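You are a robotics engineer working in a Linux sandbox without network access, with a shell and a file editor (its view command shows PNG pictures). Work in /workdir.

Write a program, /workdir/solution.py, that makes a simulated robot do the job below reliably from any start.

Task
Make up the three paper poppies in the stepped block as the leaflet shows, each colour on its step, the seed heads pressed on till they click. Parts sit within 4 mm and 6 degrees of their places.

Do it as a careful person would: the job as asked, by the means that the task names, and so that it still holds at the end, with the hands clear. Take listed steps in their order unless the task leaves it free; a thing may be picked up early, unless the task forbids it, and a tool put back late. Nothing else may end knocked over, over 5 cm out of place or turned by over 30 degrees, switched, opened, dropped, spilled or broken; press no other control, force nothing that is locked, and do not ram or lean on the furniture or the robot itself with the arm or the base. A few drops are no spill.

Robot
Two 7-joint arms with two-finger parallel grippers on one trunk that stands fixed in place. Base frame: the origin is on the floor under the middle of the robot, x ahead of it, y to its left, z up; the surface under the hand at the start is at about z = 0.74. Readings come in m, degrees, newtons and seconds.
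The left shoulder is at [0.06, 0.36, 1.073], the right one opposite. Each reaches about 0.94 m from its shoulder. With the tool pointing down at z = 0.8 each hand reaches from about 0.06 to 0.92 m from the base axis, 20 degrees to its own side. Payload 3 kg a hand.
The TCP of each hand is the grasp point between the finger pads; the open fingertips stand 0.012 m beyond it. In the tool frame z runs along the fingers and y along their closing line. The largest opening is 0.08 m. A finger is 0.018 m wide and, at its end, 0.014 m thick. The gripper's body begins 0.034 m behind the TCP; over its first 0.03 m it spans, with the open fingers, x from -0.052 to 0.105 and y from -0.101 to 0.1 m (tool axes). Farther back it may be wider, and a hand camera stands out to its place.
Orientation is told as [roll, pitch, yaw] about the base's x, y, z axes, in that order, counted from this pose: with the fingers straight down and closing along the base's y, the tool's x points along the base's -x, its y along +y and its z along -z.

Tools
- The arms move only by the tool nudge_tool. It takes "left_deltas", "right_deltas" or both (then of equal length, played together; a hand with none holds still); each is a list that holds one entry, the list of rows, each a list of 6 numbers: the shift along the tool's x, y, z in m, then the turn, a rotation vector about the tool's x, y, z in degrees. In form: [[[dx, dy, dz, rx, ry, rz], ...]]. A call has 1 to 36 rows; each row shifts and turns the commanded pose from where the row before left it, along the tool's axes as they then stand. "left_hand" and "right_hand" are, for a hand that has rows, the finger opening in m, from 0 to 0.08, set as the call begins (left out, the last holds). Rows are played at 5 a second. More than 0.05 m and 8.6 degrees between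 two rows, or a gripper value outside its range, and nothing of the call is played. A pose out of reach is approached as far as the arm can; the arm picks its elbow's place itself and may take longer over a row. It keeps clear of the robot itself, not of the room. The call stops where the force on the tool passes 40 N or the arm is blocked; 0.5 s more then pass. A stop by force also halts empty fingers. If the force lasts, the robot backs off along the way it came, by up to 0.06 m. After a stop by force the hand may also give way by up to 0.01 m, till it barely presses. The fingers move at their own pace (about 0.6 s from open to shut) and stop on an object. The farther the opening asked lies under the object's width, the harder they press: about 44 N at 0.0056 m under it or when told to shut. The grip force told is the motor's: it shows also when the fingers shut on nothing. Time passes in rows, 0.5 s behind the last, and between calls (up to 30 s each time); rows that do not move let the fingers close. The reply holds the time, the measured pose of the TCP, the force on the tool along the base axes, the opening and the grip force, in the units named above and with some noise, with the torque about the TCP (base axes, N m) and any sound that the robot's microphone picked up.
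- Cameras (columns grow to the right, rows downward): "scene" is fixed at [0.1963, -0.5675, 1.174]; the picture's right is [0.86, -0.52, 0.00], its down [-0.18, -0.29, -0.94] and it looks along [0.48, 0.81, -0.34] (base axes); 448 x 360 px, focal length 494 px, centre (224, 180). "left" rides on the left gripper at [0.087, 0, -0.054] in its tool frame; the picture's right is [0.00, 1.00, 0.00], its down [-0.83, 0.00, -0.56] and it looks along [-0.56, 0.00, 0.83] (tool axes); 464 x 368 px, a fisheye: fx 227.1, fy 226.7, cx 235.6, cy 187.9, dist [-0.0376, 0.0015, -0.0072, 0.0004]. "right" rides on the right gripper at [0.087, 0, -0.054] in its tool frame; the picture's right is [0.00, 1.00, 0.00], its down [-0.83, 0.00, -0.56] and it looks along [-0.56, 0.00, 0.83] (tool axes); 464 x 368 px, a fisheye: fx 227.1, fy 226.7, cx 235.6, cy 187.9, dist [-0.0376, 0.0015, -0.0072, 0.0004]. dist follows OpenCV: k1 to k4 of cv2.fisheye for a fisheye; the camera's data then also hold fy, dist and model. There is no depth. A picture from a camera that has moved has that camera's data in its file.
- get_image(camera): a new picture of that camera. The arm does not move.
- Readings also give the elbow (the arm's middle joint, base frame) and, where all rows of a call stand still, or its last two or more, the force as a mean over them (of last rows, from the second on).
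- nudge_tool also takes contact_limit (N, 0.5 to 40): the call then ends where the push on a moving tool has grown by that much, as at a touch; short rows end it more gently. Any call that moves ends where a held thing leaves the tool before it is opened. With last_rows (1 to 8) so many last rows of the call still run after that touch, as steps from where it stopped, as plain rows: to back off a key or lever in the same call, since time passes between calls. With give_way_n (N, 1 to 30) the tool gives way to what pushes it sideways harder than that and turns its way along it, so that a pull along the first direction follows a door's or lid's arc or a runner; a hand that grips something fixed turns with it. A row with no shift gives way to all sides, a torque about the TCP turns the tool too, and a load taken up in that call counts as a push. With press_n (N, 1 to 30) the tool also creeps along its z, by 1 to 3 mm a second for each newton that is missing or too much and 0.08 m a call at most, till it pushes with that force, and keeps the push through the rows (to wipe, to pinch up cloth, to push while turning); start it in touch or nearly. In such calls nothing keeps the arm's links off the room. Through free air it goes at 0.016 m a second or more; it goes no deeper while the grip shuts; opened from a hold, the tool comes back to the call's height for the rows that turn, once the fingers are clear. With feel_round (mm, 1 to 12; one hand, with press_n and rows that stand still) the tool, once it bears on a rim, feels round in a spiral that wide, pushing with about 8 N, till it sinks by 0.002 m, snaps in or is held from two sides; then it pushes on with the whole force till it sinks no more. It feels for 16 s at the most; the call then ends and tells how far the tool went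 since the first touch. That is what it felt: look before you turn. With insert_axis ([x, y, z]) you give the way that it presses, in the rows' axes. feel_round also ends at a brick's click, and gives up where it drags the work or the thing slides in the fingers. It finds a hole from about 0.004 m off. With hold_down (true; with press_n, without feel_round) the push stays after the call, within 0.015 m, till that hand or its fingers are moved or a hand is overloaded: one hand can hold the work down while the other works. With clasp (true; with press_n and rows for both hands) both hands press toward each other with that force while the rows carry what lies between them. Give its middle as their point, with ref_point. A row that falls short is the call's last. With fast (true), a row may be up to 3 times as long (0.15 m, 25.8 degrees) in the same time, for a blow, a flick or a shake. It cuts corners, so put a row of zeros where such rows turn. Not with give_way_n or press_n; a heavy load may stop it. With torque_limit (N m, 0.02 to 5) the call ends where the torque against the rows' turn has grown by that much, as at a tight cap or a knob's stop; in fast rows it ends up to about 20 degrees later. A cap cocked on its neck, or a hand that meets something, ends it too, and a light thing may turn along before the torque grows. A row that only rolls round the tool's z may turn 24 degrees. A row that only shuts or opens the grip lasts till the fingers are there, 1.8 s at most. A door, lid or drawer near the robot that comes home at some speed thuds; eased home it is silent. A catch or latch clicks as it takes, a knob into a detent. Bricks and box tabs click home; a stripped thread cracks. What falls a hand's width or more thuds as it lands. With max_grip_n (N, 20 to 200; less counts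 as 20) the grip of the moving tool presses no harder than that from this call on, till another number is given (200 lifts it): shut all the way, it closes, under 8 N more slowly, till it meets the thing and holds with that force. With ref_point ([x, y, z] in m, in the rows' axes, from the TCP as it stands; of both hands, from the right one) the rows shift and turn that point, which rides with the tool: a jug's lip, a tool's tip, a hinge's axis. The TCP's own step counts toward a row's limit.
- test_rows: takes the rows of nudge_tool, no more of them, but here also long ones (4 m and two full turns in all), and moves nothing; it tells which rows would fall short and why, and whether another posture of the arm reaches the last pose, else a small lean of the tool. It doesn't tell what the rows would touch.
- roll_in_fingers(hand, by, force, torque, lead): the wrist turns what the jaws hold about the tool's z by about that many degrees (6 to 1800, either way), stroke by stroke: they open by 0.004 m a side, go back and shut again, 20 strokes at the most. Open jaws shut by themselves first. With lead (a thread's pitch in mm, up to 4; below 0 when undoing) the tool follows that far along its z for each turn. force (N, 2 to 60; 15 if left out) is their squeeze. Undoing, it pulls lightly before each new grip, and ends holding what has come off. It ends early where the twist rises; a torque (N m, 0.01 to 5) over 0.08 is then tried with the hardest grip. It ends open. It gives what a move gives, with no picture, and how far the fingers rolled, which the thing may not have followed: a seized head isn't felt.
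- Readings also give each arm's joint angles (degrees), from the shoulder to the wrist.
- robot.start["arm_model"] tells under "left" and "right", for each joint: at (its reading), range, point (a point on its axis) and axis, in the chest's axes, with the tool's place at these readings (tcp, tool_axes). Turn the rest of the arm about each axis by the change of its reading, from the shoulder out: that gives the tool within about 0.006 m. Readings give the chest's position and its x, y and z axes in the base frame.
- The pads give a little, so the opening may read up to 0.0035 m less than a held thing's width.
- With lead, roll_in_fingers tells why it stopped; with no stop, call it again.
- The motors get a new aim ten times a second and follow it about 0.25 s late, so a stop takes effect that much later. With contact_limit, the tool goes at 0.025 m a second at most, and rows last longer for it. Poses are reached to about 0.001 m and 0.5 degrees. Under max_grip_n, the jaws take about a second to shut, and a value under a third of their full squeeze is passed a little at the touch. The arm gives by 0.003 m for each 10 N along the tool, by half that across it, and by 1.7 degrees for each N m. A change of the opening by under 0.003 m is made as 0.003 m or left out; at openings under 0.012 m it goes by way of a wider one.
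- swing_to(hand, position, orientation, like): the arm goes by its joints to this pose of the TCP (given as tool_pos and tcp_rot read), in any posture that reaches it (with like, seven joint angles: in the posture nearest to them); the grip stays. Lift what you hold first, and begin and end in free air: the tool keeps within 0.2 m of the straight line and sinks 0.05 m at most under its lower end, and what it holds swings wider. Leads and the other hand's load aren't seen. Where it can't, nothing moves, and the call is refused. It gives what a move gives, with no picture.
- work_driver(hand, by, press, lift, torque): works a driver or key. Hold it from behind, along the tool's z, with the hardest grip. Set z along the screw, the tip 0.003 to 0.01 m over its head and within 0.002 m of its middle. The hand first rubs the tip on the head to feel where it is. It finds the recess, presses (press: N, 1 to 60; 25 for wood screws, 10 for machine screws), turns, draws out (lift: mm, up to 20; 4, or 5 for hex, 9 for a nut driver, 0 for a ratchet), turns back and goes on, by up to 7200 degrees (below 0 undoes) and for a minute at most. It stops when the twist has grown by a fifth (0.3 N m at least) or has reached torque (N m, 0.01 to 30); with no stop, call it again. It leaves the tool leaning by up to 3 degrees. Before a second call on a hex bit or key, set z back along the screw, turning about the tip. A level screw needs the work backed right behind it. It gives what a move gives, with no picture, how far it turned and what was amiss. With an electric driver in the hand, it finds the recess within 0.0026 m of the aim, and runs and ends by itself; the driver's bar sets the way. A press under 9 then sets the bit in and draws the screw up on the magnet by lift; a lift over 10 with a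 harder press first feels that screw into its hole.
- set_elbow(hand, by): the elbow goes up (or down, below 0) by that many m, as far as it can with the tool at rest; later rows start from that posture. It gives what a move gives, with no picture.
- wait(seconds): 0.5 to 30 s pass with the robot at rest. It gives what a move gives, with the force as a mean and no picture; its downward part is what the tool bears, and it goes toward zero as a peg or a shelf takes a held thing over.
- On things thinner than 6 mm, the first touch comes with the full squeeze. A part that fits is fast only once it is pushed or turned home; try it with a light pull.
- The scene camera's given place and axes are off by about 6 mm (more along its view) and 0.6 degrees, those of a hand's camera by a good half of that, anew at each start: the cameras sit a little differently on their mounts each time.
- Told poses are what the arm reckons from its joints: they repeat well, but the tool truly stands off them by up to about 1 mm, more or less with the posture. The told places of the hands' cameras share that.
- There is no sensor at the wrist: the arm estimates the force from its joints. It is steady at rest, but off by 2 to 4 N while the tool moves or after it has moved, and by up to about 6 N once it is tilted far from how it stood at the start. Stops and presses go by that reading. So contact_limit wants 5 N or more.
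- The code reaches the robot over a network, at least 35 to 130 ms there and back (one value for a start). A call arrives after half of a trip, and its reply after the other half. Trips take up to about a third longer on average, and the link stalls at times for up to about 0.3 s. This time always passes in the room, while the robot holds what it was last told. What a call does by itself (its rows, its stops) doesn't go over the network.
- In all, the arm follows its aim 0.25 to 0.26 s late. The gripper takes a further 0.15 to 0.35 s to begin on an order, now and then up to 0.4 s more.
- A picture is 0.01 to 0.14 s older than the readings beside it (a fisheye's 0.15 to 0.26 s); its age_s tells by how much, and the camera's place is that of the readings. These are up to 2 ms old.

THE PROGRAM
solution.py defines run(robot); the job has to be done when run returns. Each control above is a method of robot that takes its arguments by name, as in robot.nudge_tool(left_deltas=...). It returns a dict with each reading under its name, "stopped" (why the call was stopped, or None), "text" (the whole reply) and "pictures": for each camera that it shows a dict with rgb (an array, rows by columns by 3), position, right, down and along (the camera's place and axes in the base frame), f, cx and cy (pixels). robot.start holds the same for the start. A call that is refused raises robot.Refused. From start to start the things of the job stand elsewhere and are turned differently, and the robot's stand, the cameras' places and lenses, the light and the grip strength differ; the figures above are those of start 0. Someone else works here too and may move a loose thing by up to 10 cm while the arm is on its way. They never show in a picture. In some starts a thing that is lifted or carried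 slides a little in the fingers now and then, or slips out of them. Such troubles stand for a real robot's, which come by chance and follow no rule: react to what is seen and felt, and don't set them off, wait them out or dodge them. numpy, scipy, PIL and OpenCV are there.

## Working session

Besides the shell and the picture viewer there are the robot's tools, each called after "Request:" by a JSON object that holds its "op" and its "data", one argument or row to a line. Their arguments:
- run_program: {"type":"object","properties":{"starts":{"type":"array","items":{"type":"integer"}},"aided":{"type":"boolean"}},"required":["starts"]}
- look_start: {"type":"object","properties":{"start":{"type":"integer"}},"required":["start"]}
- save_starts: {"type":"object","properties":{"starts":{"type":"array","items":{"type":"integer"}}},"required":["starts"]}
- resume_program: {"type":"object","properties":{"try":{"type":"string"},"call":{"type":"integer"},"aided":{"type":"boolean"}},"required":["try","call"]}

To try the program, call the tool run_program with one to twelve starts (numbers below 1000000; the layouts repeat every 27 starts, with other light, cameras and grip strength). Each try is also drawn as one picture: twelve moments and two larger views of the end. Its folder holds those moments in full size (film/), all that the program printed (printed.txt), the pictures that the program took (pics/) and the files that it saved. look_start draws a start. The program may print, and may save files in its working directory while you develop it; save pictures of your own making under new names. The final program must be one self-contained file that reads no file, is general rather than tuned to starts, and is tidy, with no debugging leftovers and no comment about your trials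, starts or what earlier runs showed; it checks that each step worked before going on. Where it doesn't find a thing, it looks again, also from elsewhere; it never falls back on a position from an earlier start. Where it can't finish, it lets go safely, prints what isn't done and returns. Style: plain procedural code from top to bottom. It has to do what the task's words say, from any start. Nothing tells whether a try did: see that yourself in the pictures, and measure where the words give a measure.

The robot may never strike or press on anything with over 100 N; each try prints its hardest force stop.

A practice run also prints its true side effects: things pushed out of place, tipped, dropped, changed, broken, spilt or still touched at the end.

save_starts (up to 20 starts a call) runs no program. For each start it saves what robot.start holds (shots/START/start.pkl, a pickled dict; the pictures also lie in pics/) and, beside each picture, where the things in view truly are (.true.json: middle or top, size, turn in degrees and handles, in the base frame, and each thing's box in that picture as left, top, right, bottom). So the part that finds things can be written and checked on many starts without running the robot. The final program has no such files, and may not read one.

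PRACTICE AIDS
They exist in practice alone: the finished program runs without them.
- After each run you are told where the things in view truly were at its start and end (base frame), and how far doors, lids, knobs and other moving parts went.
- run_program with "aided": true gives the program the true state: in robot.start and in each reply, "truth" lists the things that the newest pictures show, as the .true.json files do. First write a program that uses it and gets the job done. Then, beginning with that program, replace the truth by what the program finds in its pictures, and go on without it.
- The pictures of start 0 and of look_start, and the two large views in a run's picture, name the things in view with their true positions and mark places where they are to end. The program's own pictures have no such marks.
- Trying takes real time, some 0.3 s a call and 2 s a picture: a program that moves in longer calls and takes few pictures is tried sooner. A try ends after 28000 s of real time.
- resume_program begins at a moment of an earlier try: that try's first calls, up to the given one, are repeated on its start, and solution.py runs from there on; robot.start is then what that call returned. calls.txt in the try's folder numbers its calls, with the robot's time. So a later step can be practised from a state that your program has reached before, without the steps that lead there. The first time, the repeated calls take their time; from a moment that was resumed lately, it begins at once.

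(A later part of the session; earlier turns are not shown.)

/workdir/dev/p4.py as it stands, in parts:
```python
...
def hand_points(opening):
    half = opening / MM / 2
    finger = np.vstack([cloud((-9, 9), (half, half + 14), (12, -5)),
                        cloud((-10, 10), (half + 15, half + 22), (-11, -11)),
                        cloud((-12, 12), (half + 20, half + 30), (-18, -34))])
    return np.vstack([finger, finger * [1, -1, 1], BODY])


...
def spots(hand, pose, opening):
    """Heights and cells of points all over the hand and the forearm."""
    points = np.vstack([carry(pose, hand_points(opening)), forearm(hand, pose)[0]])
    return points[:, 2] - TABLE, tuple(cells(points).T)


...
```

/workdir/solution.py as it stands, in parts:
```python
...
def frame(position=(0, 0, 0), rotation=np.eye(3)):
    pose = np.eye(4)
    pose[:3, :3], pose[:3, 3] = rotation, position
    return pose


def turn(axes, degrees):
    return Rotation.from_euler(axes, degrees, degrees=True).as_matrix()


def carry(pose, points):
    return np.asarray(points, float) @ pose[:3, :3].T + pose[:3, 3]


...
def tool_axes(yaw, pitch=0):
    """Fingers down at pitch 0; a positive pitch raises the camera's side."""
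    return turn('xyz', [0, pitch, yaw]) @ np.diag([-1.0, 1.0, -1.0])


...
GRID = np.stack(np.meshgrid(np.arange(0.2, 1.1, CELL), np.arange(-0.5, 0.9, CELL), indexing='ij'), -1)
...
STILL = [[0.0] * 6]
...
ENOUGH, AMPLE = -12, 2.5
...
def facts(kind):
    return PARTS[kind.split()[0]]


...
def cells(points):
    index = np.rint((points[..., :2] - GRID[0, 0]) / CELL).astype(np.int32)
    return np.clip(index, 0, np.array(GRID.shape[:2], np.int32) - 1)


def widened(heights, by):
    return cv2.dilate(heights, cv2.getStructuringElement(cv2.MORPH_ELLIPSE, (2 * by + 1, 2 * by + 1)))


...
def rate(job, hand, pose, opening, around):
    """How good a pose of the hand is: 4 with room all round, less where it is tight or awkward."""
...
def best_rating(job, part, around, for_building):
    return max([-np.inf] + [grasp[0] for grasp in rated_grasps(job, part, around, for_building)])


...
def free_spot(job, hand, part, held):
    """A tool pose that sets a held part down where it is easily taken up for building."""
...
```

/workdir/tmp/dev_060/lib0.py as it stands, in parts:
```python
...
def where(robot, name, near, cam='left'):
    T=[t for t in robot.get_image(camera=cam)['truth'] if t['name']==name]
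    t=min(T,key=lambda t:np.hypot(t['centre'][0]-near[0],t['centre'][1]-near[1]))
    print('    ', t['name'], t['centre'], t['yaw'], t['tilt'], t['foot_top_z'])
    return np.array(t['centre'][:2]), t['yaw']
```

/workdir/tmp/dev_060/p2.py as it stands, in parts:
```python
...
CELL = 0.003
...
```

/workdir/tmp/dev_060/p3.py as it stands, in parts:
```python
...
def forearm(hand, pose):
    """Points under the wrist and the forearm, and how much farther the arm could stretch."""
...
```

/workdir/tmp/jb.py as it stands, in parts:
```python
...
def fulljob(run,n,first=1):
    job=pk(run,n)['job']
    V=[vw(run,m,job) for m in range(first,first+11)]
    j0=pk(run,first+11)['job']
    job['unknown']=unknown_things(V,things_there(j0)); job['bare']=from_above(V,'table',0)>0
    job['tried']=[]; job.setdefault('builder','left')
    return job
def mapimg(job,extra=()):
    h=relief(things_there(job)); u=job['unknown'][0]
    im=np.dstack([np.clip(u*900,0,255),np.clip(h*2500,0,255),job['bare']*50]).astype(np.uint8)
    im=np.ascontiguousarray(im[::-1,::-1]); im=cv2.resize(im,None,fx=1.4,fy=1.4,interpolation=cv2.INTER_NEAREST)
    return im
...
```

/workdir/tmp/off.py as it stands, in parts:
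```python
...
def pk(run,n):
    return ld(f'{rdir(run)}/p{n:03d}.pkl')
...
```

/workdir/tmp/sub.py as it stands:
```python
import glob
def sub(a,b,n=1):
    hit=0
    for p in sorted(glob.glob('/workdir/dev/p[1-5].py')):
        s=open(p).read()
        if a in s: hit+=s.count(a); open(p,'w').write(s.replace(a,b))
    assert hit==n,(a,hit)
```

View /workdir/tmp/z.png

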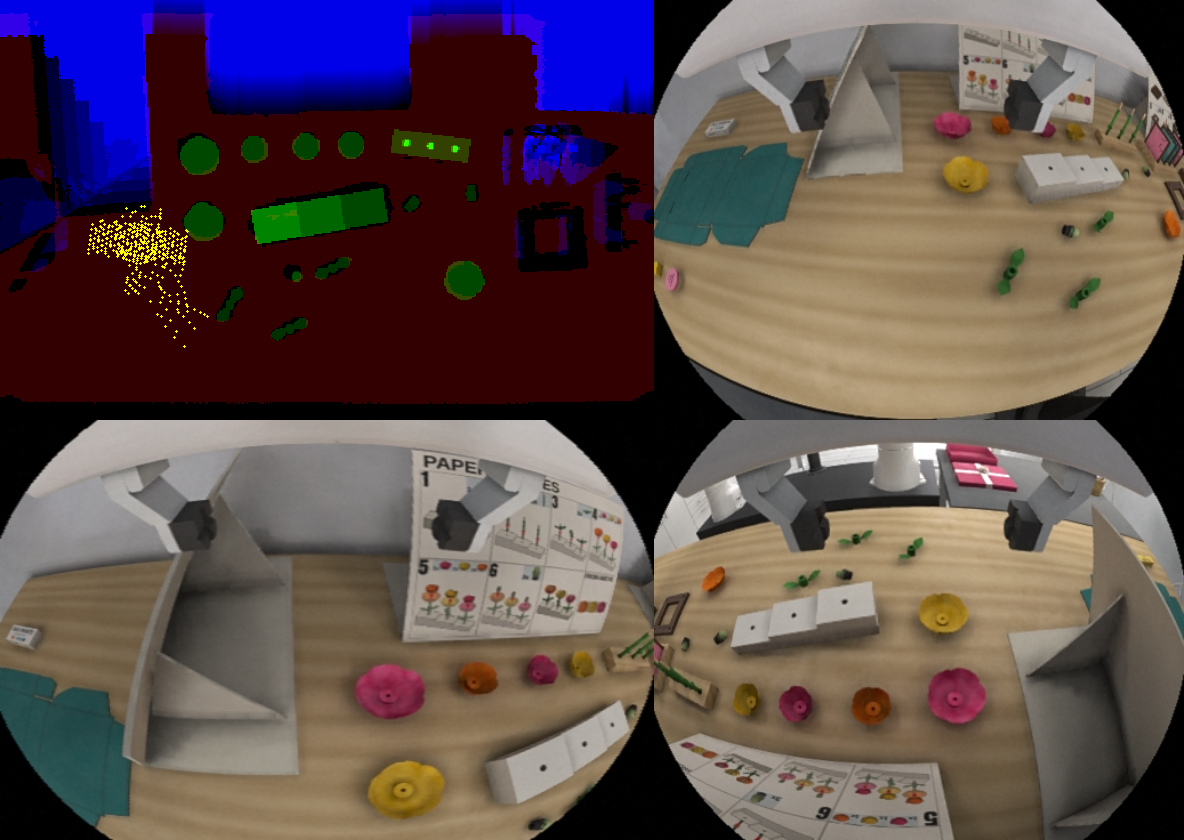

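```bash
cd /workdir/tmp && python3 - <<'E'
from sub import sub
sub('''    """A tool pose that sets a held part down where it is easily taken up for building."""''',
'''    """A tool pose that sets a held part down elsewhere, where it is easily taken up for building.

    The wrist stays well away from tall things, since the edge of a thin board hardly shows.
    """''')
sub('''    taken = (later[0] > 0) | (now[0] > 0) | (job['unknown'][0] > 0) | ~job['bare']
''','''    taken = (later[0] > 0) | (now[0] > 0) | (job['unknown'][0] > 0) | ~job['bare']
    near_tall = widened(job['unknown'][-1], 30) > 0.15
''')
sub('''    worth = np.where((far < 0.75) & (GRID[..., 0] > 0.36) & (space > 0.05), np.minimum(space, 0.09) - 0.03 * way, -1)
''','''    usable = (far < 0.75) & (GRID[..., 0] > 0.36) & (space > 0.05) & (way > 0.05)
    worth = np.where(usable, np.minimum(space, 0.09) - 0.03 * way, -1)
''')
sub('''            rating = rate(job, hand, pose @ np.linalg.inv(held), facts(kind)['free'], now)
            if rating > ENOUGH:
                rating = min(rating, best_rating(job, {'kind': kind, 'pose': pose}, later, True))
                options.append((rating, pose @ np.linalg.inv(held)))
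''','''            spot = pose @ np.linalg.inv(held)
            wrist = tuple(cells(carry(spot, [0, 0, -0.2])))
            rating = rate(job, hand, spot, facts(kind)['free'], now) - 2 * near_tall[wrist]
            if rating > ENOUGH:
                options.append((min(rating, best_rating(job, {'kind': kind, 'pose': pose}, later, True)), spot))
''')
E
cat > fs.py <<'E'
from jb import *
import off
G=off.__dict__; G['in_reach']=lambda *a:True
job=fulljob((62,186),12)
for yaw in (0,90,180,270):
  for pitch in (22,45):
    part={'kind':'collar','pose':frame((.56,.53,.74),turn('z',yaw))}
    held=np.linalg.inv(frame((.56,.53,.7685),tool_axes(yaw+90,pitch)))@part['pose']
    s=free_spot(job,'left',part,held); print(yaw,pitch,s[:3,3],carry(s,[0,0,-.2]))
E
python3 fs.py; cd .. && cat > dev/e31.py <<'E'


_run = run
def run(robot):
    robot.start = robot.nudge_tool(left_deltas=[STILL * 6], right_deltas=[STILL * 6], left_hand=0.08, right_hand=0.08)
    _run(robot)
E
cat dev/p[1-5].py dev/e31.py dev/dbg.py > solution.py && python3 -m py_compile solution.py && rm -rf __pycache__; awk 'length>120' dev/p*.py
```

```text
0 22 [0.51 0.56 0.77] [0.56 0.5  0.95]
0 45 [0.44 0.53 0.77] [0.54 0.43 0.91]
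90 22 [0.51 0.56 0.77] [0.56 0.5  0.95]
90 45 [0.44 0.53 0.77] [0.54 0.43 0.91]
180 22 [0.51 0.56 0.77] [0.56 0.5  0.95]
180 45 [0.44 0.53 0.77] [0.54 0.43 0.91]
270 22 [0.51 0.56 0.77] [0.56 0.5  0.95]
270 45 [0.44 0.53 0.77] [0.54 0.43 0.91]
```

Request:
{"op": "resume_program", "data": {
  "try": "061_start177",
  "call": 52,
  "aided": true
}}

```text
start 177: the program ran to its end; ended at 1254 s after 672 calls; force stops 1, the hardest at 40 N; side effects: none; picture: runs/063_start177/film.png
truly, at the start (base frame, m): stepped block middle [0.405, 0.386, 0.767], turned -89.0 degrees; poppy stem middle [0.814, 0.233, 0.814], turned -91.0 degrees; leaf collar middle [0.548, 0.38, 0.751], turned -73.0 degrees; large orange petal cup middle [0.546, 0.257, 0.754], turned 27.0 degrees; small orange petal cup middle [0.665, 0.527, 0.753], turned 117.0 degrees; poppy stem middle [0.813, 0.181, 0.814], turned -91.0 degrees; leaf collar middle [0.687, 0.216, 0.751], turned 17.0 degrees; large yellow petal cup middle [0.555, 0.585, 0.754], turned -8.0 degrees; small yellow petal cup middle [0.782, 0.002, 0.753], turned 11.0 degrees; poppy stem middle [0.811, 0.129, 0.814], turned -91.0 degrees; leaf collar middle [0.682, 0.008, 0.751], turned -84.0 degrees; large pink petal cup middle [0.79, 0.569, 0.754], turned 2.0 degrees; small pink petal cup middle [0.751, 0.469, 0.753], turned -7.0 degrees; seed head middle [0.754, 0.105, 0.749], turned -71.0 degrees; seed head middle [0.739, 0.338, 0.749], turned -68.0 degrees; seed head middle [0.654, 0.394, 0.749], turned -153.0 degrees
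truly, at the end (base frame, m): stepped block middle [0.405, 0.386, 0.767], turned -89.0 degrees; poppy stem middle [0.404, 0.48, 0.838], turned -106.0 degrees; leaf collar middle [0.405, 0.292, 0.807], turned -69.0 degrees; large orange petal cup middle [0.404, 0.48, 0.896], turned 56.0 degrees; small orange petal cup middle [0.665, 0.527, 0.753], turned 117.0 degrees; poppy stem middle [0.405, 0.386, 0.826], turned -16.0 degrees; leaf collar middle [0.404, 0.48, 0.831], turned -54.0 degrees; large yellow petal cup middle [0.405, 0.386, 0.884], turned -18.0 degrees; small yellow petal cup middle [0.878, -0.024, 0.753], turned 7.0 degrees; poppy stem middle [0.406, 0.292, 0.814], turned -45.0 degrees; leaf collar middle [0.405, 0.386, 0.819], turned 38.0 degrees; large pink petal cup middle [0.406, 0.292, 0.872], turned -164.0 degrees; small pink petal cup middle [0.406, 0.292, 0.879], turned -52.0 degrees; seed head middle [0.438, -0.02, 0.749], turned 64.0 degrees; seed head middle [0.535, 0.028, 0.749], turned 24.0 degrees; seed head middle [0.584, 0.124, 0.749], turned 27.0 degrees
stem: something is in the way at the small yellow
stem: something is in the way at the small yellow
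collar: something is in the way at the small yellow
small yellow: no hand can get at the small yellow
small yellow: no hand can get at the small yellow
small yellow: no hand can get at the small yellow
small yellow: no hand can get at the small yellow
small yellow: no hand can get at the small yellow
small yellow: no hand can get at the small yellow
Not done: the small yellow of the yellow flower is not on, nor what comes after it
cpu 89 pics 180 calls 394
```

```bash
cd /workdir && grep -n -A13 "TAKE small yellow" runs/063_start177/log.txt | cut -c1-260 | head -64
```

```text
26:TAKE small yellow at [879.  -23.  739.5] build=False (array([0., 0., 1.]),) [(-7.9, 'r', -165, 38), (-8.8, 'r', -165, 34), (-8.8, 'r', -150, 38)]
27-TAKE head at [667.9 402.2 749. ] build=False (array([0., 0., 1.]),) [(4.0, 'l', -61, 0), (3.9, 'l', 29, 0), (3.7, 'l', -151, 0)]
28-    t=171 r n=13 move [ 419.1 -499.7 1050.7] [-0.1, 0.1, -0.1] F [0.3, 1.3, 1.8] op 0.0799  ['stops so far: 1, the hardest at 40 N']
29-    t=177 l n=11 move [ 653.8  395.3 1030. ] [0.0, 0.0, -60.6] F [0.4, -0.6, 1.9] op 0.0429  ['stops so far: 1, the hardest at 40 N']
30-    t=180 l n=9 move [654.5 394.6 794. ] [0.1, 0.1, -60.6] F [-0.9, -0.8, 0.4] op 0.0429  ['stops so far: 1, the hardest at 40 N']
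31-  pic 12 left
32-  close head v1 m0.93 moved [0.8 1.7 0.2] est-true [1.  2.6 0.2] tilt 90.0/90 yaw -152/-153.0
33-    t=181 l n=2 move [654.4 396.8 788.6] [0.1, 0.1, -62.1] F [-1.0, -0.4, 0.6] op 0.0429  ['stops so far: 1, the hardest at 40 N']
34-    t=184 l n=10 feel_to [654.7 396.8 754.6] [0.1, 0.2, -62.1] F [0.9, -1.1, 0.3] op 0.0429  ['stops so far: 1, the hardest at 40 N']
35-  feel short [-0.3  0.2  0.4]
36-  pic 13 left
37-  close head v2 m0.80 moved [0.1 0.3 0.5] est-true [1.2 2.7 0.7] tilt 90.0/90 yaw -151/-153.0
38-    t=185 l n=2 move [654.7 396.8 754.6] [0.1, 0.2, -62.1] F [0.8, -1.2, 0.4] op 0.0429  ['stops so far: 1, the hardest at 40 N']
39-    t=188 l n=7 set_fingers [654.7 396.8 754.6] [0.1, 0.2, -62.6] F [1.0, -0.9, 0.4] op 0.0304  ['stops so far: 1, the hardest at 40 N']
--
129:TAKE small yellow at [879.  -23.  739.5] build=False (array([0., 0., 1.]),) [(-7.9, 'r', -165, 38), (-8.8, 'r', -165, 34), (-8.8, 'r', -150, 38)]
130-    t=306 l n=13 move [ 399.2  649.3 1051.5] [0.3, -0.1, 0.1] F [-0.9, -0.1, 0.0] op 0.0221  ['stops so far: 1, the hardest at 40 N']
131-    t=317 r n=32 move [ 876.3  -23.8 1030. ] [0.2, 38.1, -165.0] F [-0.6, 1.7, 1.3] op 0.005  ['stops so far: 1, the hardest at 40 N']
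132-    t=327 r n=6 move [875.8 -23.7 809. ] [0.1, 38.1, -165.1] F [0.6, 1.9, 2.4] op 0.005  ['stops so far: 1, the hardest at 40 N']
133-  pic 28 right
134-  close small yellow v1 m0.99 moved [-0.  -0.9  0.5] est-true [1.  0.1 0.5] tilt 0.0/0 yaw 97/7.0
135-    t=329 r n=2 move [876.1 -24.7 803.1] [0.2, 38.0, -164.6] F [0.0, 2.8, 3.5] op 0.005  ['stops so far: 1, the hardest at 40 N']
136-    t=330 r n=10 feel_to [879.6 -19.9 797.5] [-0.1, 39.1, -164.6] F [-0.1, 1.9, 0.0] op 0.005 stopped in row 7 (right hand): the arm was blocked (forearm on something outside); the commanded pose is now t ['the right forearm leant on something, up to 45 N'
137-  feel short [ 3.6  4.8 28.6]
138-TROUBLE something is in the way at the small yellow match 0.9887640449438202
139-    t=332 r n=6 move [879.3 -21.4 834.9] [0.0, 38.9, -164.6] F [1.5, 0.2, 0.5] op 0.005  ['the right forearm leant on something, up to 10 N', 'hardest press of base, trunk or arm so far: 44 N', 'stops so far: 2, the hardest at 40 N']
140-    t=333 l n=2 recover [ 400.1  647.9 1052.4] [0.5, -0.1, 0.0] F [-1.4, -0.5, 0.5] op 0.0221  ['hardest press of base, trunk or arm so far: 44 N', 'stops so far: 2, the hardest at 40 N']
141-    t=337 r n=14 recover [ 879.8  -22.5 1028.6] [0.0, 38.9, -164.6] F [0.1, 2.5, 0.8] op 0.005  ['hardest press of base, trunk or arm so far: 44 N', 'stops so far: 2, the hardest at 40 N']
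142-SURVEY
--
168:TAKE small yellow at [879.3 -24.  739.6] build=False (array([0., 0., 1.]),) [(-9.4, 'r', -165, 38), (-10.3, 'r', -165, 34), (-10.3, 'r', -165, 45)]
169-TAKE stem at [812.4 181.  745.8] build=True () [(3.3, 'l', -120, 0), (3.2, 'l', -135, 12), (3.1, 'l', 45, 12)]
170-    t=407 r n=13 move [ 419.3 -500.1 1049.5] [0.2, 0.0, 0.0] F [0.8, 1.9, 2.2] op 0.005  ['hardest press of base, trunk or arm so far: 44 N', 'stops so far: 2, the hardest at 40 N']
171-    t=411 l n=18 move [ 813.1  180.7 1029.3] [-0.2, -0.2, -120.1] F [-0.8, 0.0, 0.7] op 0.0221  ['hardest press of base, trunk or arm so far: 44 N', 'stops so far: 2, the hardest at 40 N']
172-    t=413 l n=6 move [812.4 180.8 896.9] [0.0, 0.2, -119.9] F [-2.4, 0.4, 2.5] op 0.0221  ['hardest press of base, trunk or arm so far: 44 N', 'stops so far: 2, the hardest at 40 N']
173-  pic 40 left
174-  close stem v1 m0.77 moved [1.1 3.3 0.4] est-true [0.7 3.2 0.6] tilt 0.2/0 yaw 0/-91.0
175-    t=414 l n=2 move [813.7 184.  890.9] [0.0, 0.2, -119.9] F [-1.3, -0.7, 1.3] op 0.0221  ['hardest press of base, trunk or arm so far: 44 N', 'stops so far: 2, the hardest at 40 N']
176-    t=417 l n=10 feel_to [814.4 183.8 857.4] [0.0, 0.2, -120.0] F [-0.9, -1.0, 0.9] op 0.0221  ['hardest press of base, trunk or arm so far: 44 N', 'stops so far: 2, the hardest at 40 N']
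177-  feel short [ 0.6 -0.3  0.3]
178-  pic 41 left
179-  close stem v2 m0.74 moved [ 0.3 -0.4  0.4] est-true [1.  2.7 1.1] tilt 0.2/0 yaw 0/-91.0
180-    t=418 l n=2 move [814.3 183.8 857.4] [0.0, 0.2, -120.0] F [-0.9, -0.9, 1.0] op 0.0221  ['hardest press of base, trunk or arm so far: 44 N', 'stops so far: 2, the hardest at 40 N']
181-    t=420 l n=7 set_fingers [814.1 183.2 857.3] [0.1, -0.3, -120.0] F [-1.0, -0.6, 0.7] op 0.0079  ['hardest press of base, trunk or arm so far: 44 N', 'stops so far: 2, the hardest at 40 N']
--
208:TAKE small yellow at [879.3 -24.  739.6] build=False (array([0., 0., 1.]),) [(-9.4, 'r', -165, 38), (-10.3, 'r', -165, 34), (-10.3, 'r', -165, 45)]
209-    t=446 l n=11 move [ 398.8  650.4 1049.7] [-0.1, 0.0, 0.2] F [-0.3, -0.5, 0.8] op 0.0218  ['hardest press of base, trunk or arm so far: 44 N', 'stops so far: 2, the hardest at 40 N']
210-    t=454 r n=32 move [ 875.9  -25.1 1030. ] [0.0, 38.1, -164.9] F [-1.5, -0.3, 2.0] op 0.005  ['hardest press of base, trunk or arm so far: 44 N', 'stops so far: 2, the hardest at 40 N']
211-    t=464 r n=6 move [876.2 -24.7 808.5] [0.0, 38.2, -164.9] F [0.5, 2.9, 3.1] op 0.005  ['hardest press of base, trunk or arm so far: 44 N', 'stops so far: 2, the hardest at 40 N']
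212-  pic 47 right
213-  close small yellow v1 m0.95 moved [-0.4 -0.1  0.4] est-true [ 0.9 -0.1  0.5] tilt 0.0/0 yaw 99/7.0
214-    t=465 r n=2 move [876.1 -24.7 803. ] [0.0, 38.2, -164.9] F [0.2, 1.5, 2.9] op 0.005  ['hardest press of base, trunk or arm so far: 44 N', 'stops so far: 2, the hardest at 40 N']
215-    t=466 r n=10 feel_to [876.6 -24.8 795.9] [0.0, 38.1, -164.9] F [-1.0, 3.7, 3.6] op 0.005 stopped in row 4 (right hand): the force on the tool changed by as much as was asked; the commanded pose now l ['hardest press of base, trunk or arm so far: 44 N',
216-    t=467 r n=2 feel_to [876.1 -25.1 796.2] [0.0, 38.1, -164.9] F [-0.2, 3.7, 4.8] op 0.005  ['hardest press of base, trunk or arm so far: 44 N', 'stops so far: 2, the hardest at 40 N']
217-    t=468 r n=8 feel_to [876.  -25.1 795.8] [0.0, 38.0, -164.9] F [1.1, 1.7, 1.4] op 0.005 stopped in row 3 (right hand): the force on the tool changed by as much as was asked; the commanded pose now l ['hardest press of base, trunk or arm so far: 44 N', '
218-  feel short [ 0.1 -0.2 26.9]
219-TROUBLE something is in the way at the small yellow match 0.9130434782608695
220-    t=470 r n=6 move [875.7 -24.8 835.4] [0.0, 37.9, -164.9] F [0.3, 1.9, -0.2] op 0.005  ['hardest press of base, trunk or arm so far: 44 N', 'stops so far: 2, the hardest at 40 N']
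221-    t=471 l n=2 recover [ 397.7  649.5 1049.7] [0.0, -0.1, 0.2] F [-1.8, 0.3, 0.0] op 0.0218  ['hardest press of base, trunk or arm so far: 44 N', 'stops so far: 2, the hardest at 40 N']
--
249:TAKE small yellow at [878.9 -23.5 739.5] build=False (array([0., 0., 1.]),) [(-11.8, 'r', -165, 38)]
250-TAKE stem at [814.5 233.  746. ] build=True () [(3.9, 'l', -15, 0), (3.9, 'l', 0, 0), (3.8, 'l', 15, 0)]
251-    t=541 r n=13 move [ 418.7 -498.1 1049.9] [0.1, 0.0, -0.2] F [0.6, 1.5, 0.4] op 0.005  ['hardest press of base, trunk or arm so far: 44 N', 'stops so far: 2, the hardest at 40 N']
252-    t=545 l n=16 move [ 815.5  233.9 1029.6] [0.1, 0.0, -14.9] F [-0.3, 0.0, 1.0] op 0.0218  ['hardest press of base, trunk or arm so far: 44 N', 'stops so far: 2, the hardest at 40 N']
```

```bash
cd /workdir/tmp && cat > u177.py <<'E'
from jb import *
job=fulljob((63,177),12)
im=mapimg(job)[:420]
def px(x,y): return (int((GRID.shape[1]-1-(y+.5)/CELL)*1.4),int((GRID.shape[0]-1-(x-.2)/CELL)*1.4))
P=frame((.876,-.0247,.797),tool_axes(-164.8,38))
pts=np.vstack([carry(P,hand_points(.005)),forearm('right',P)[0]]); h,at=spots('right',P,.005)
for k,l in enumerate(job['unknown']):
    d=l[at]-h; i=d.argmax(); print(k,d.max().round(3),pts[i],i>=len(hand_points(.005)))
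for q in pts[::5]: cv2.circle(im,px(*q[:2]),0,(0,255,255),-1)
for x in np.arange(.68,.92,.02): print('%.2f'%x,' '.join('%3d'%(job['unknown'][0][tuple(cells(np.array([x,y,0])))]*1000) for y in np.arange(0,-.3,-.02)))
I=[cv2.resize(pk((63,177),n)['pic']['rgb'][::-1,::-1,::-1],(530,420)) for n in (10,11,28)]
cv2.imwrite('z.png',np.vstack([np.hstack([im,I[0]]),np.hstack([cv2.resize(I[1],(im.shape[1],420)),I[2]])]))
print(pk((63,177),28)['state']['right_joint angles'],pk((63,177),28)['state']['right_elbow'])
E
python3 u177.py; grep -c "leant" ../runs/063_start177/log.txt
```

```text
0 0.031 [ 0.81 -0.08  0.85] False
1 0.052 [ 0.73 -0.09  0.87] True
2 0.072 [ 0.81 -0.06  0.81] False
3 0.189 [ 0.87 -0.13  0.81] False
0.68   0   0   0   0   0   0   0   0   0   0   0   0   0   0   0
0.70   0   0   0   0   0   0   0   0   0   0   0   0   0   0   0
0.72   0   0   0   0 140   0   0   0   0  60   0 140   0   0   0
0.74   0   0   0   0 140   0   0   0  60 100   0 140 100   0   0
0.76   0   0   0   0 100   0   0   0 140 100   0 140 100   0   0
0.78   0   0   0   0 100   0   0   0 100 100   0 140 100   0   0
0.80   0   0   0   0 140   0   0   0   0 100   0 140 100   0   0
0.82   0   0   0   0   0   0   0   0   0  60   0   0   0   0   0
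0.84   0   0   0   0   0   0   0   0   0   0   0   0   0   0   0
0.86   0   0   0   0   0   0   0   0   0   0   0   0   0   0   0
0.88   0   0   0   0   0   0   0   0  60 260  68 260 260  68  68
0.90   0   0   0   0   0   0   0   0   0 260 117 260 260 117 117
[15.6, 76.0, 11.8, 48.9, -35.0, 20.0, -151.0] [0.37, -0.2558, 1.0711]
2
```

View /workdir/tmp/z.png

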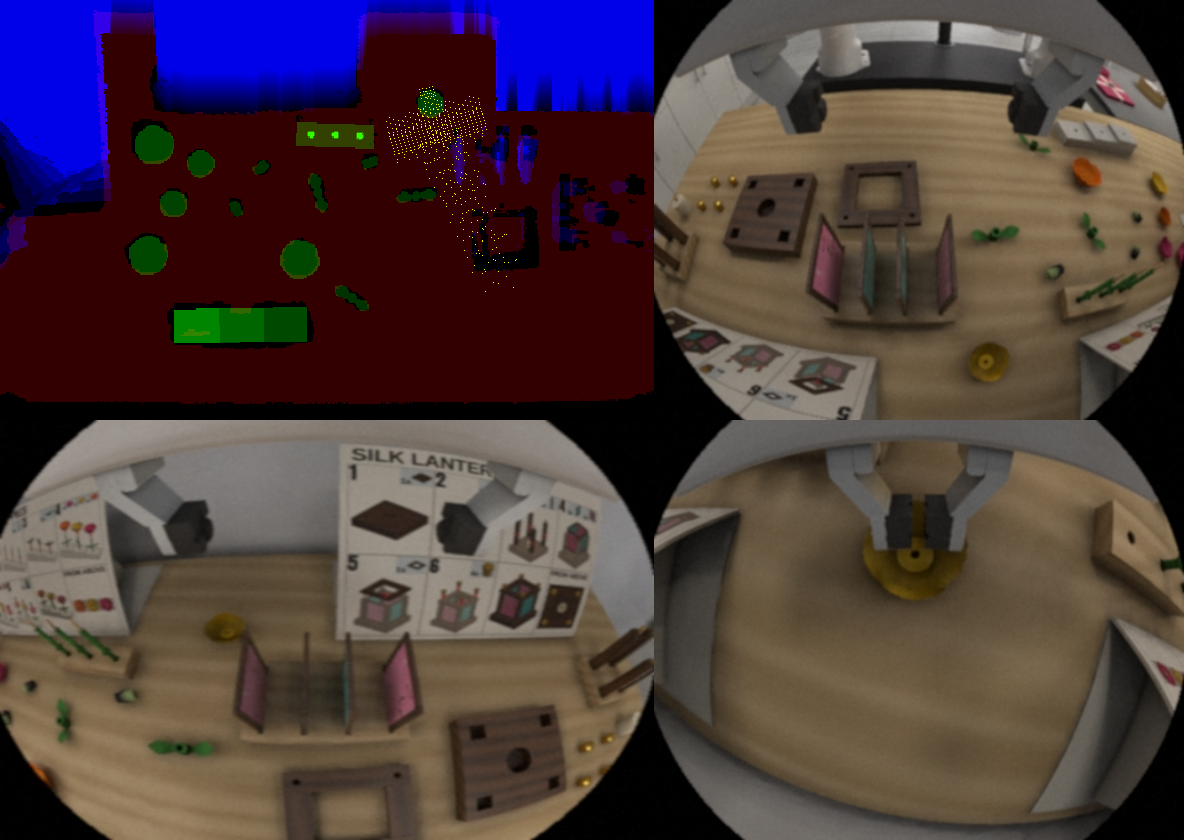

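```bash
cd /workdir; diff <(cat tmp/dev_060/p[1-5].py) <(cat dev/p[1-5].py); cat mk.sh
```

```text
709c709,710
<     To shift a head out of a tight spot, the hand may also lean sideways, stand back a little or grip it askew.
---
>     To shift a part out of a tight or far spot, the hand may also take a collar by its top, over the leaves,
>     stand back a little from a cup or a head, and lean sideways at a head or grip it askew.
717,718c718,720
<         for yaw in (45, 70, 90, 110, 135, 225, 250, 270, 290, 315):
<             yield frame(point + UP * 0.013, tool_axes(heading(pose[:3, 0]) + yaw)), 2
---
>         for yaw, pitch in product((30, 45, 70, 90, 110, 135, 150), (0, 22, 30, 38, 45)):
>             top = point + UP * (0.0145 if pitch else 0.013)
>             yield from ((frame(top, tool_axes(heading(pose[:3, 0]) + yaw + back, pitch)), 2) for back in (0, 180))
729c731
<         pitches = pitches[:8]
---
>         shifts = [(0, 0), (0, 0.006)]
798c800,803
<     """A tool pose that sets a held part down where it is easily taken up for building."""
---
>     """A tool pose that sets a held part down elsewhere, where it is easily taken up for building.
> 
>     The wrist stays well away from tall things, since the edge of a thin board hardly shows.
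>     """
801a807
>     near_tall = widened(job['unknown'][-1], 30) > 0.15
805c811,812
<     worth = np.where((far < 0.75) & (GRID[..., 0] > 0.36) & (space > 0.05), np.minimum(space, 0.09) - 0.03 * way, -1)
---
>     usable = (far < 0.75) & (GRID[..., 0] > 0.36) & (space > 0.05) & (way > 0.05)
>     worth = np.where(usable, np.minimum(space, 0.09) - 0.03 * way, -1)
812c819,821
<             rating = rate(job, hand, pose @ np.linalg.inv(held), facts(kind)['free'], now)
---
>             spot = pose @ np.linalg.inv(held)
>             wrist = tuple(cells(carry(spot, [0, 0, -0.2])))
>             rating = rate(job, hand, spot, facts(kind)['free'], now) - 2 * near_tall[wrist]
814,815c823
<                 rating = min(rating, best_rating(job, {'kind': kind, 'pose': pose}, later, True))
<                 options.append((rating, pose @ np.linalg.inv(held)))
---
>                 options.append((min(rating, best_rating(job, {'kind': kind, 'pose': pose}, later, True)), spot))
1200c1208,1211
<     """The pose of a part that should sit on its stem, from two places over it, or else from a third."""
---
>     """Looks at a part that should sit on its stem, from two places over it, or else from a third.
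> 
>     Returns how far it has to be turned, and for a small cup also how far the large one under it has to.
>     """
1211c1222,1224
<             pose, shows = (pose, 1) if kind == outer else inner_cup(pose, views)
---
>             if kind == outer:
>                 return off_turn(job, kind, step, pose), 0
>             inner, shows = inner_cup(pose, views)
1213c1226
<                 return pose
---
>                 return off_turn(job, kind, step, inner), off_turn(job, outer, step, pose)
1217,1219c1230,1235
< def set_straight(job, part, step, release, axis):
<     """Turns back a part that has spun as it was let go. The hand grips again at that height, a collar by the stem."""
<     kind, hand, how = part['kind'], job['builder'], facts(part['kind'])
---
> def set_straight(job, kind, step, release, axis, miss, under):
>     """Turns back a part that has spun as it was let go. The hand grips again at that height, a collar by the stem.
> 
>     A large cup is dragged round by bearing on it with the small one; not all the way, since the stem follows a little.
>     """
>     hand, how = job['builder'], facts(kind)
1222,1223c1238,1239
<         miss = off_turn(job, kind, step, part['pose'])
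<         if abs(miss) < 3.2:
---
>         drag = 0.7 * under if abs(under) > 4 else 0
>         if abs(miss) < 3.2 and not drag:
1233c1249,1253
<             move(job, hand, shifted(start, UP * 0.003), shifted(end, UP * 0.003), step=0.01)
---
>             dragged = spun(start, axis, drag)
>             if drag:
>                 move(job, hand, shifted(start, -UP * 0.003), step=0.01)
>                 move(job, hand, shifted(dragged, -UP * 0.003), step=0.01)
>             move(job, hand, shifted(dragged, UP * 0.003), shifted(end, UP * 0.003), step=0.01)
1238,1240c1258,1260
<         part['pose'] = check_seated(job, kind, step)
<     if abs(off_turn(job, kind, step, part['pose'])) > 5:
<         job['undone'].append(f'the {kind} of the {COLOURS[step]} flower is not turned as the leaflet shows')
---
>         miss, under = check_seated(job, kind, step)
>     if max(abs(miss), abs(under)) > 5:
>         job['undone'].append(f'a part of the {COLOURS[step]} flower is not turned as the leaflet shows')
1339c1359
<     pose = check_seated(job, kind, step)
---
>     misses = check_seated(job, kind, step)
1341c1361
<     set_straight(job, {'kind': kind, 'pose': pose}, step, release, axis)
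---
>     set_straight(job, kind, step, release, axis, *misses)
#!/bin/sh
cd /workdir
cat dev/p[1-9].py > solution.py
[ "$1" = final ] || cat dev/dbg.py >> solution.py
python3 -m py_compile solution.py && rm -rf __pycache__ && wc -l solution.py
```

```bash
cd /workdir; cat dev/p4.py
```

```text
# ---------------------------------------------------------------- planning

# Heights of the part's foot over the stem's foot: where it meets its guide, where the fit gets tight,
# where it is let go and where it ends. Play: how far off it may be there. Taps: rounds, and tries in each.
# Openings: to come over the part, to grip it, the range read while holding it, to let it go on the stem.
PARTS = {
    'stem': dict(meets=0.024, tight=0.024, let_go=0.0005, seat=0, play=0.0011, taps=(4, 4), spins=range(0, 360, 15),
                 grip=0.106, force=40, free=0.022, shut=0, holding=(0.005, 0.0095), loose=0.022),
    'collar': dict(meets=0.137, tight=0.113, let_go=0.090, seat=0.050, play=0.0005, taps=(3, 16), spins=(0, 180),
                   grip=0.014, force=20, free=0.025, shut=0, holding=(0.012, 0.020), loose=0.028),
    'large': dict(meets=0.137, tight=0.137, let_go=0.113, seat=0.112, play=0.002, taps=(2, 3), spins=range(0, 360, 72),
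                  grip=0.026, force=20, free=0.026, shut=0.0395, holding=(0.033, 0.0385), loose=0.026),
    'small': dict(meets=0.137, tight=0.137, let_go=0.1212, seat=0.12, play=0.002, taps=(2, 3), spins=range(36, 360, 90),
                  grip=0.025, force=20, free=0.005, shut=0.020, holding=(0.0135, 0.019), loose=0.005),
    'head': dict(meets=0.137, tight=0.137, let_go=0.132, seat=0.128, play=0.0013, taps=(4, 3), spins=range(0, 360, 15),
                 grip=0.0045, force=25, free=0.044, shut=0, holding=(0.014, 0.033), loose=0.022),
}
CUPS = ('large', 'small')
LEAF_YAWS = (35, -53, 20)
HEAD_TOP = UP * 0.0305
MARGINS = (1, 2, 4, 7)
ENOUGH, AMPLE = -12, 2.5
UNDER_CUPS = 0.115


def facts(kind):
    return PARTS[kind.split()[0]]


def cloud(xs, ys, zs):
    return box(*(np.linspace(a, b, int(abs(b - a) / 9) + 2) for a, b in (xs, ys, zs)))


BODY = np.vstack([cloud((-21, 21), (-102, 102), (-34, -60)), cloud((-30, 30), (-102, 102), (-75, -105)),
                  cloud((-52, -30), (-18, 18), (-40, -77)), cloud((80, 105), (-15, 15), (-45, -75)),
                  cloud((30, 100), (-12, 12), (-80, -90)), cloud((-15, 15), (-100, 90), (-145, -145)),
                  lathe(*((45, -z) for z in range(105, 200, 12)))])


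def hand_points(opening):
    half = opening / MM / 2
    finger = np.vstack([cloud((-9, 9), (half, half + 14), (12, -5)),
                        cloud((-10, 10), (half + 15, half + 22), (-11, -11)),
                        cloud((-12, 12), (half + 20, half + 30), (-18, -34))])
    return np.vstack([finger, finger * [1, -1, 1], BODY])


def cells(points):
    index = np.rint((points[..., :2] - GRID[0, 0]) / CELL).astype(np.int32)
    return np.clip(index, 0, np.array(GRID.shape[:2], np.int32) - 1)


def widened(heights, by):
    return cv2.dilate(heights, cv2.getStructuringElement(cv2.MORPH_ELLIPSE, (2 * by + 1, 2 * by + 1)))


def relief(things):
    """Height of these things over the table, for each cell."""
    heights = np.zeros(GRID.shape[:2], np.float32)
    for thing in things:
        for points, _ in SHAPES[thing['kind']]:
            points = carry(thing['pose'], points)
            hull = cv2.convexHull(cells(points)[:, ::-1].copy())
            heights = np.maximum(heights, cv2.fillConvexPoly(0 * heights, hull, points[:, 2].max() - TABLE))
    return heights


def unknown_things(views, known):
    """Heights up to which something else may stand: no view sees the table through there.

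    What stands along the table's far side are leaflets, which lean back.
    """
    layers = np.cumprod([from_above(views, 'table', z) == 0 for z in np.arange(0.04, 0.26, 0.04)], 0).sum(0)
    layers[(widened(relief(known), 7) > 0) | (GRID[..., 0] < 0.36)] = 0
    leaning = np.where(GRID[..., 0] > 0.83, 2.7 * CELL * np.cumsum(layers > 0, 0), np.inf)
    heights = np.where(layers > 0, np.minimum(0.04 * layers, leaning) + 0.02, 0).astype(np.float32)
    return [widened(heights, by) for by in (0, 2, 6, 11)]


def surroundings(things):
    """The relief of these things, grown by each of the margins."""
    heights = relief(things)
    return [widened(heights + (heights > 0) * np.float32(by * 1.7 * MM), by) for by in MARGINS]


def spots(hand, pose, opening):
    """Heights and cells of points all over the hand and the forearm."""
    points = np.vstack([carry(pose, hand_points(opening)), forearm(hand, pose)[0]])
    return points[:, 2] - TABLE, tuple(cells(points).T)


def crowding(job, hand, pose, opening):
    """0 where the hand is far from all unknown things, more the deeper it comes among them."""
    height, at = spots(hand, pose, opening)
    depths = [np.maximum(level[at] - height, 0) for level in job['unknown']]
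    clashes = [min(depth.max() / scale, 1) for depth, scale in zip(depths, (0.02, 0.2))]
    return sum((depth > 0).mean() ** 0.5 for depth in depths) + sum(clashes)


def rate(job, hand, pose, opening, around):
    """How good a pose of the hand is: 4 with room all round, less where it is tight or awkward."""
    slack, twist = forearm(hand, pose)[1], abs(wrist_turn(hand, pose))
    if slack < 0.002 or twist > 150 or carry(pose, BODY)[:, 2].min() < TABLE + 0.005:
        return -np.inf
    height, at = spots(hand, pose, opening)
    room = sum((height > level[at]).all() for level in around)
    if not room:
        return -np.inf
    failures = sum(apart(pose, other) < 0.03 and np.linalg.norm(pose - other) < 0.9 for other in job['tried'])
    return (room - 4 * crowding(job, hand, pose, opening) - 1.5 * failures - angle(pose[:3, 2], -UP) / 40
            - (twist / 150) ** 4 - 0.004 / slack)


def seat_of(job, kind, step, height='seat', spin=0):
    """A part's pose on the stem of a step."""
    yaw = spin + (LEAF_YAWS[step] if kind == 'collar' else 0)
    return job['block'] @ frame(HOLES[step] + UP * (facts(kind)[height] - PARTS['stem']['meets']), turn('z', yaw))


def flower(job, step, kinds):
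    return [{'kind': kind, 'pose': seat_of(job, kind, step)} for kind in kinds]


def recipe(step):
    return ['stem', 'collar', 'large ' + COLOURS[step], 'small ' + COLOURS[step], 'head']


def things_there(job, but_part=None, but_step=None, layers=0):
    """What stands on the table now, or at worst once each flower has so many of its parts."""
    things = [{'kind': 'block', 'pose': job['block']}, *job['fixtures']]
    things += [part for part in job['loose'] if part is not but_part and not (layers and part['kind'] == 'stem')]
    for step in range(3):
        if step != but_step:
            things += flower(job, step, recipe(step)[:max(layers, len(job['built'][step]))])
    return things


def on_end(part):
    return part['kind'] == 'head' and abs(part['pose'][2, 2]) > 0.9


def grasps(part, for_building):
    """(tool pose, drawback) for the ways to grip a part; only some of them hold it as building needs.

    To shift a part out of a tight or far spot, the hand may also take a collar by its top, over the leaves,
    stand back a little from a cup or a head, and lean sideways at a head or grip it askew.
    """
    kind, pose = part['kind'], part['pose']
    point, pitches = carry(pose, UP * facts(kind)['grip']), (0, 12, -12, 22, -22, 26, 30, -30, 34, 38, 45)
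    yaws, shifts = np.arange(0, 360, 15), [(0, 0)]
    if kind == 'collar':
        yaws = heading(pose[:3, 0]) + np.array([0, 180, 15, 195, -15, 165])
    if kind == 'collar' and not for_building:
        for yaw, pitch in product((30, 45, 70, 90, 110, 135, 150), (0, 22, 30, 38, 45)):
            top = point + UP * (0.0145 if pitch else 0.013)
            yield from ((frame(top, tool_axes(heading(pose[:3, 0]) + yaw + back, pitch)), 2) for back in (0, 180))
    if on_end(part):
        point, pitches = middle(kind, pose), (22, 26, 30, 34, 38, 45)
    elif kind == 'head' and for_building:
        yaws, pitches = [heading(pose[:3, 2])], (0,)
    elif kind == 'head':
        point, pitches = middle(kind, pose), (17, -17, -26, *pitches)
        yaws, shifts = yaws + heading(pose[:3, 2]), [(0, 0), (8, 0), (-8, 0), (0, 0.006)]
    elif for_building and kind != 'stem':
        pitches = (0,)
    elif kind.startswith(CUPS):
        shifts = [(0, 0), (0, 0.006)]
    tips = finger_pieces(facts(kind)['free'])[::3]
    for pitch, (lean, back), yaw in product(pitches, shifts, yaws):
        grasp = frame(point, tool_axes(yaw, pitch) @ turn('x', lean)) @ frame([-np.sign(pitch) * back, 0, -0.005])
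        sunk = max(TABLE + 0.003 - carry(grasp, tips)[..., 2].min(), 0)
        askew = np.sin(2 * np.radians(angle(grasp[:3, 1], pose[:3, 2]))) ** 2
        drawback = abs(lean) / 8 + back / 0.006 + 1.5 * askew
        yield shifted(grasp, UP * sunk), np.inf if on_end(part) and for_building else drawback


def picker(job, kind):
    """The builder takes parts up itself, but a head is handed to it, so that it holds the head by the top."""
    return OTHER[job['builder']] if kind == 'head' else job['builder']


def rated_grasps(job, part, around, for_building):
    """(rating, hand, tool pose) for the grasps that can be made, the best first."""
    hands = [picker(job, part['kind'])] if for_building else SIDE
    rated = [(rate(job, hand, pose, facts(part['kind'])['free'], around) - drawback, hand, pose)
             for hand in hands for pose, drawback in grasps(part, for_building)]
    return sorted((grasp for grasp in rated if grasp[0] > ENOUGH), key=lambda grasp: -grasp[0])


def sheltered_grasps(job, part, way):
    """Rated grasps for which the hand, coming in along this way, reaches under the flowers' cups."""
    things, opening = things_there(job, part), facts(part['kind'])['free']
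    around = surroundings(things)
    below = surroundings(thing for thing in things if thing['pose'][2, 3] < TABLE + UNDER_CUPS)
    rated = []
    for rating, hand, pose in rated_grasps(job, part, below, False):
        height, at = spots(hand, pose, opening)
        if ((height > around[1][at]) | (height < UNDER_CUPS)).all():
            rated.append((min(rating, rate(job, hand, shifted(pose, way * 0.04), opening, around)), hand, pose))
    return sorted((grasp for grasp in rated if grasp[0] > ENOUGH), key=lambda grasp: -grasp[0])


def best_rating(job, part, around, for_building):
    return max([-np.inf] + [grasp[0] for grasp in rated_grasps(job, part, around, for_building)])


def best_spin(job, kind, step, held, around):
    """(rating, spin) for the best way round to put on a part that sits at `held` in the builder's hand."""
    return max((rate(job, job['builder'], seat_of(job, kind, step, 'let_go', spin) @ np.linalg.inv(held),
                     facts(kind)['loose'], around), spin) for spin in facts(kind)['spins'])


def building_grasps(job, part, step):
    """The grasps of a part, rated by how well it can be taken up and put on."""
    rated = rated_grasps(job, part, surroundings(things_there(job, part)), True)[:16]
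    if part['kind'] == 'head':
        return rated
    around = surroundings(things_there(job, part, step))
    rated = [(rating - 4 + best_spin(job, part['kind'], step, np.linalg.inv(pose) @ part['pose'], around)[0],
              hand, pose) for rating, hand, pose in rated]
    return sorted((grasp for grasp in rated if grasp[0] > -np.inf), key=lambda grasp: -grasp[0])


def should_move(job, part, its_turn):
    """Whether a part is better moved to a free spot now than taken up where it lies at its turn."""
    now, soon, later = (surroundings(things_there(job, part, layers=0 if its_turn else n)) for n in (0, 1, 5))
    staying = best_rating(job, part, later, True)
    if part['kind'] == 'stem' or staying >= AMPLE:
        return False
    moving = best_rating(job, part, now, False)
    return moving > staying + 0.7 and (moving >= AMPLE or all(moving >= best_rating(job, part, then, False)
                                                              for then in (soon, later)))


def free_spot(job, hand, part, held):
    """A tool pose that sets a held part down elsewhere, where it is easily taken up for building.

    The wrist stays well away from tall things, since the edge of a thin board hardly shows.
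    """
    kind, resting = part['kind'], part['pose']
    now, later = (surroundings(things_there(job, part, layers=n)) for n in (0, 5))
    taken = (later[0] > 0) | (now[0] > 0) | (job['unknown'][0] > 0) | ~job['bare']
    near_tall = widened(job['unknown'][-1], 30) > 0.15
    space = cv2.distanceTransform((~taken).astype(np.uint8), cv2.DIST_L2, 5) * CELL
    far = np.maximum(*(np.linalg.norm(GRID - shoulder(h)[:2], axis=-1) for h in (hand, picker(job, kind))))
    way = np.linalg.norm(GRID - resting[:2, 3], axis=-1)
    usable = (far < 0.75) & (GRID[..., 0] > 0.36) & (space > 0.05) & (way > 0.05)
    worth = np.where(usable, np.minimum(space, 0.09) - 0.03 * way, -1)
    options = []
    for cell in np.argsort(-worth[::8, ::8], axis=None)[:25]:
        place = GRID[::8, ::8].reshape(-1, 2)[cell]
        for yaw in range(0, 360, 45):
            centre = middle(kind, resting)
            pose = frame([*place, centre[2]], turn('z', yaw)) @ frame(-centre) @ resting
            spot = pose @ np.linalg.inv(held)
            wrist = tuple(cells(carry(spot, [0, 0, -0.2])))
            rating = rate(job, hand, spot, facts(kind)['free'], now) - 2 * near_tall[wrist]
            if rating > ENOUGH:
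                options.append((min(rating, best_rating(job, {'kind': kind, 'pose': pose}, later, True)), spot))
        if any(rating > 3.3 for rating, _ in options):
            break
    for _, spot in sorted(options, key=lambda option: -option[0])[:40]:
        if in_reach(job, hand, spot):
            return spot
    raise Trouble(f'there is no free spot for the {kind}')
```

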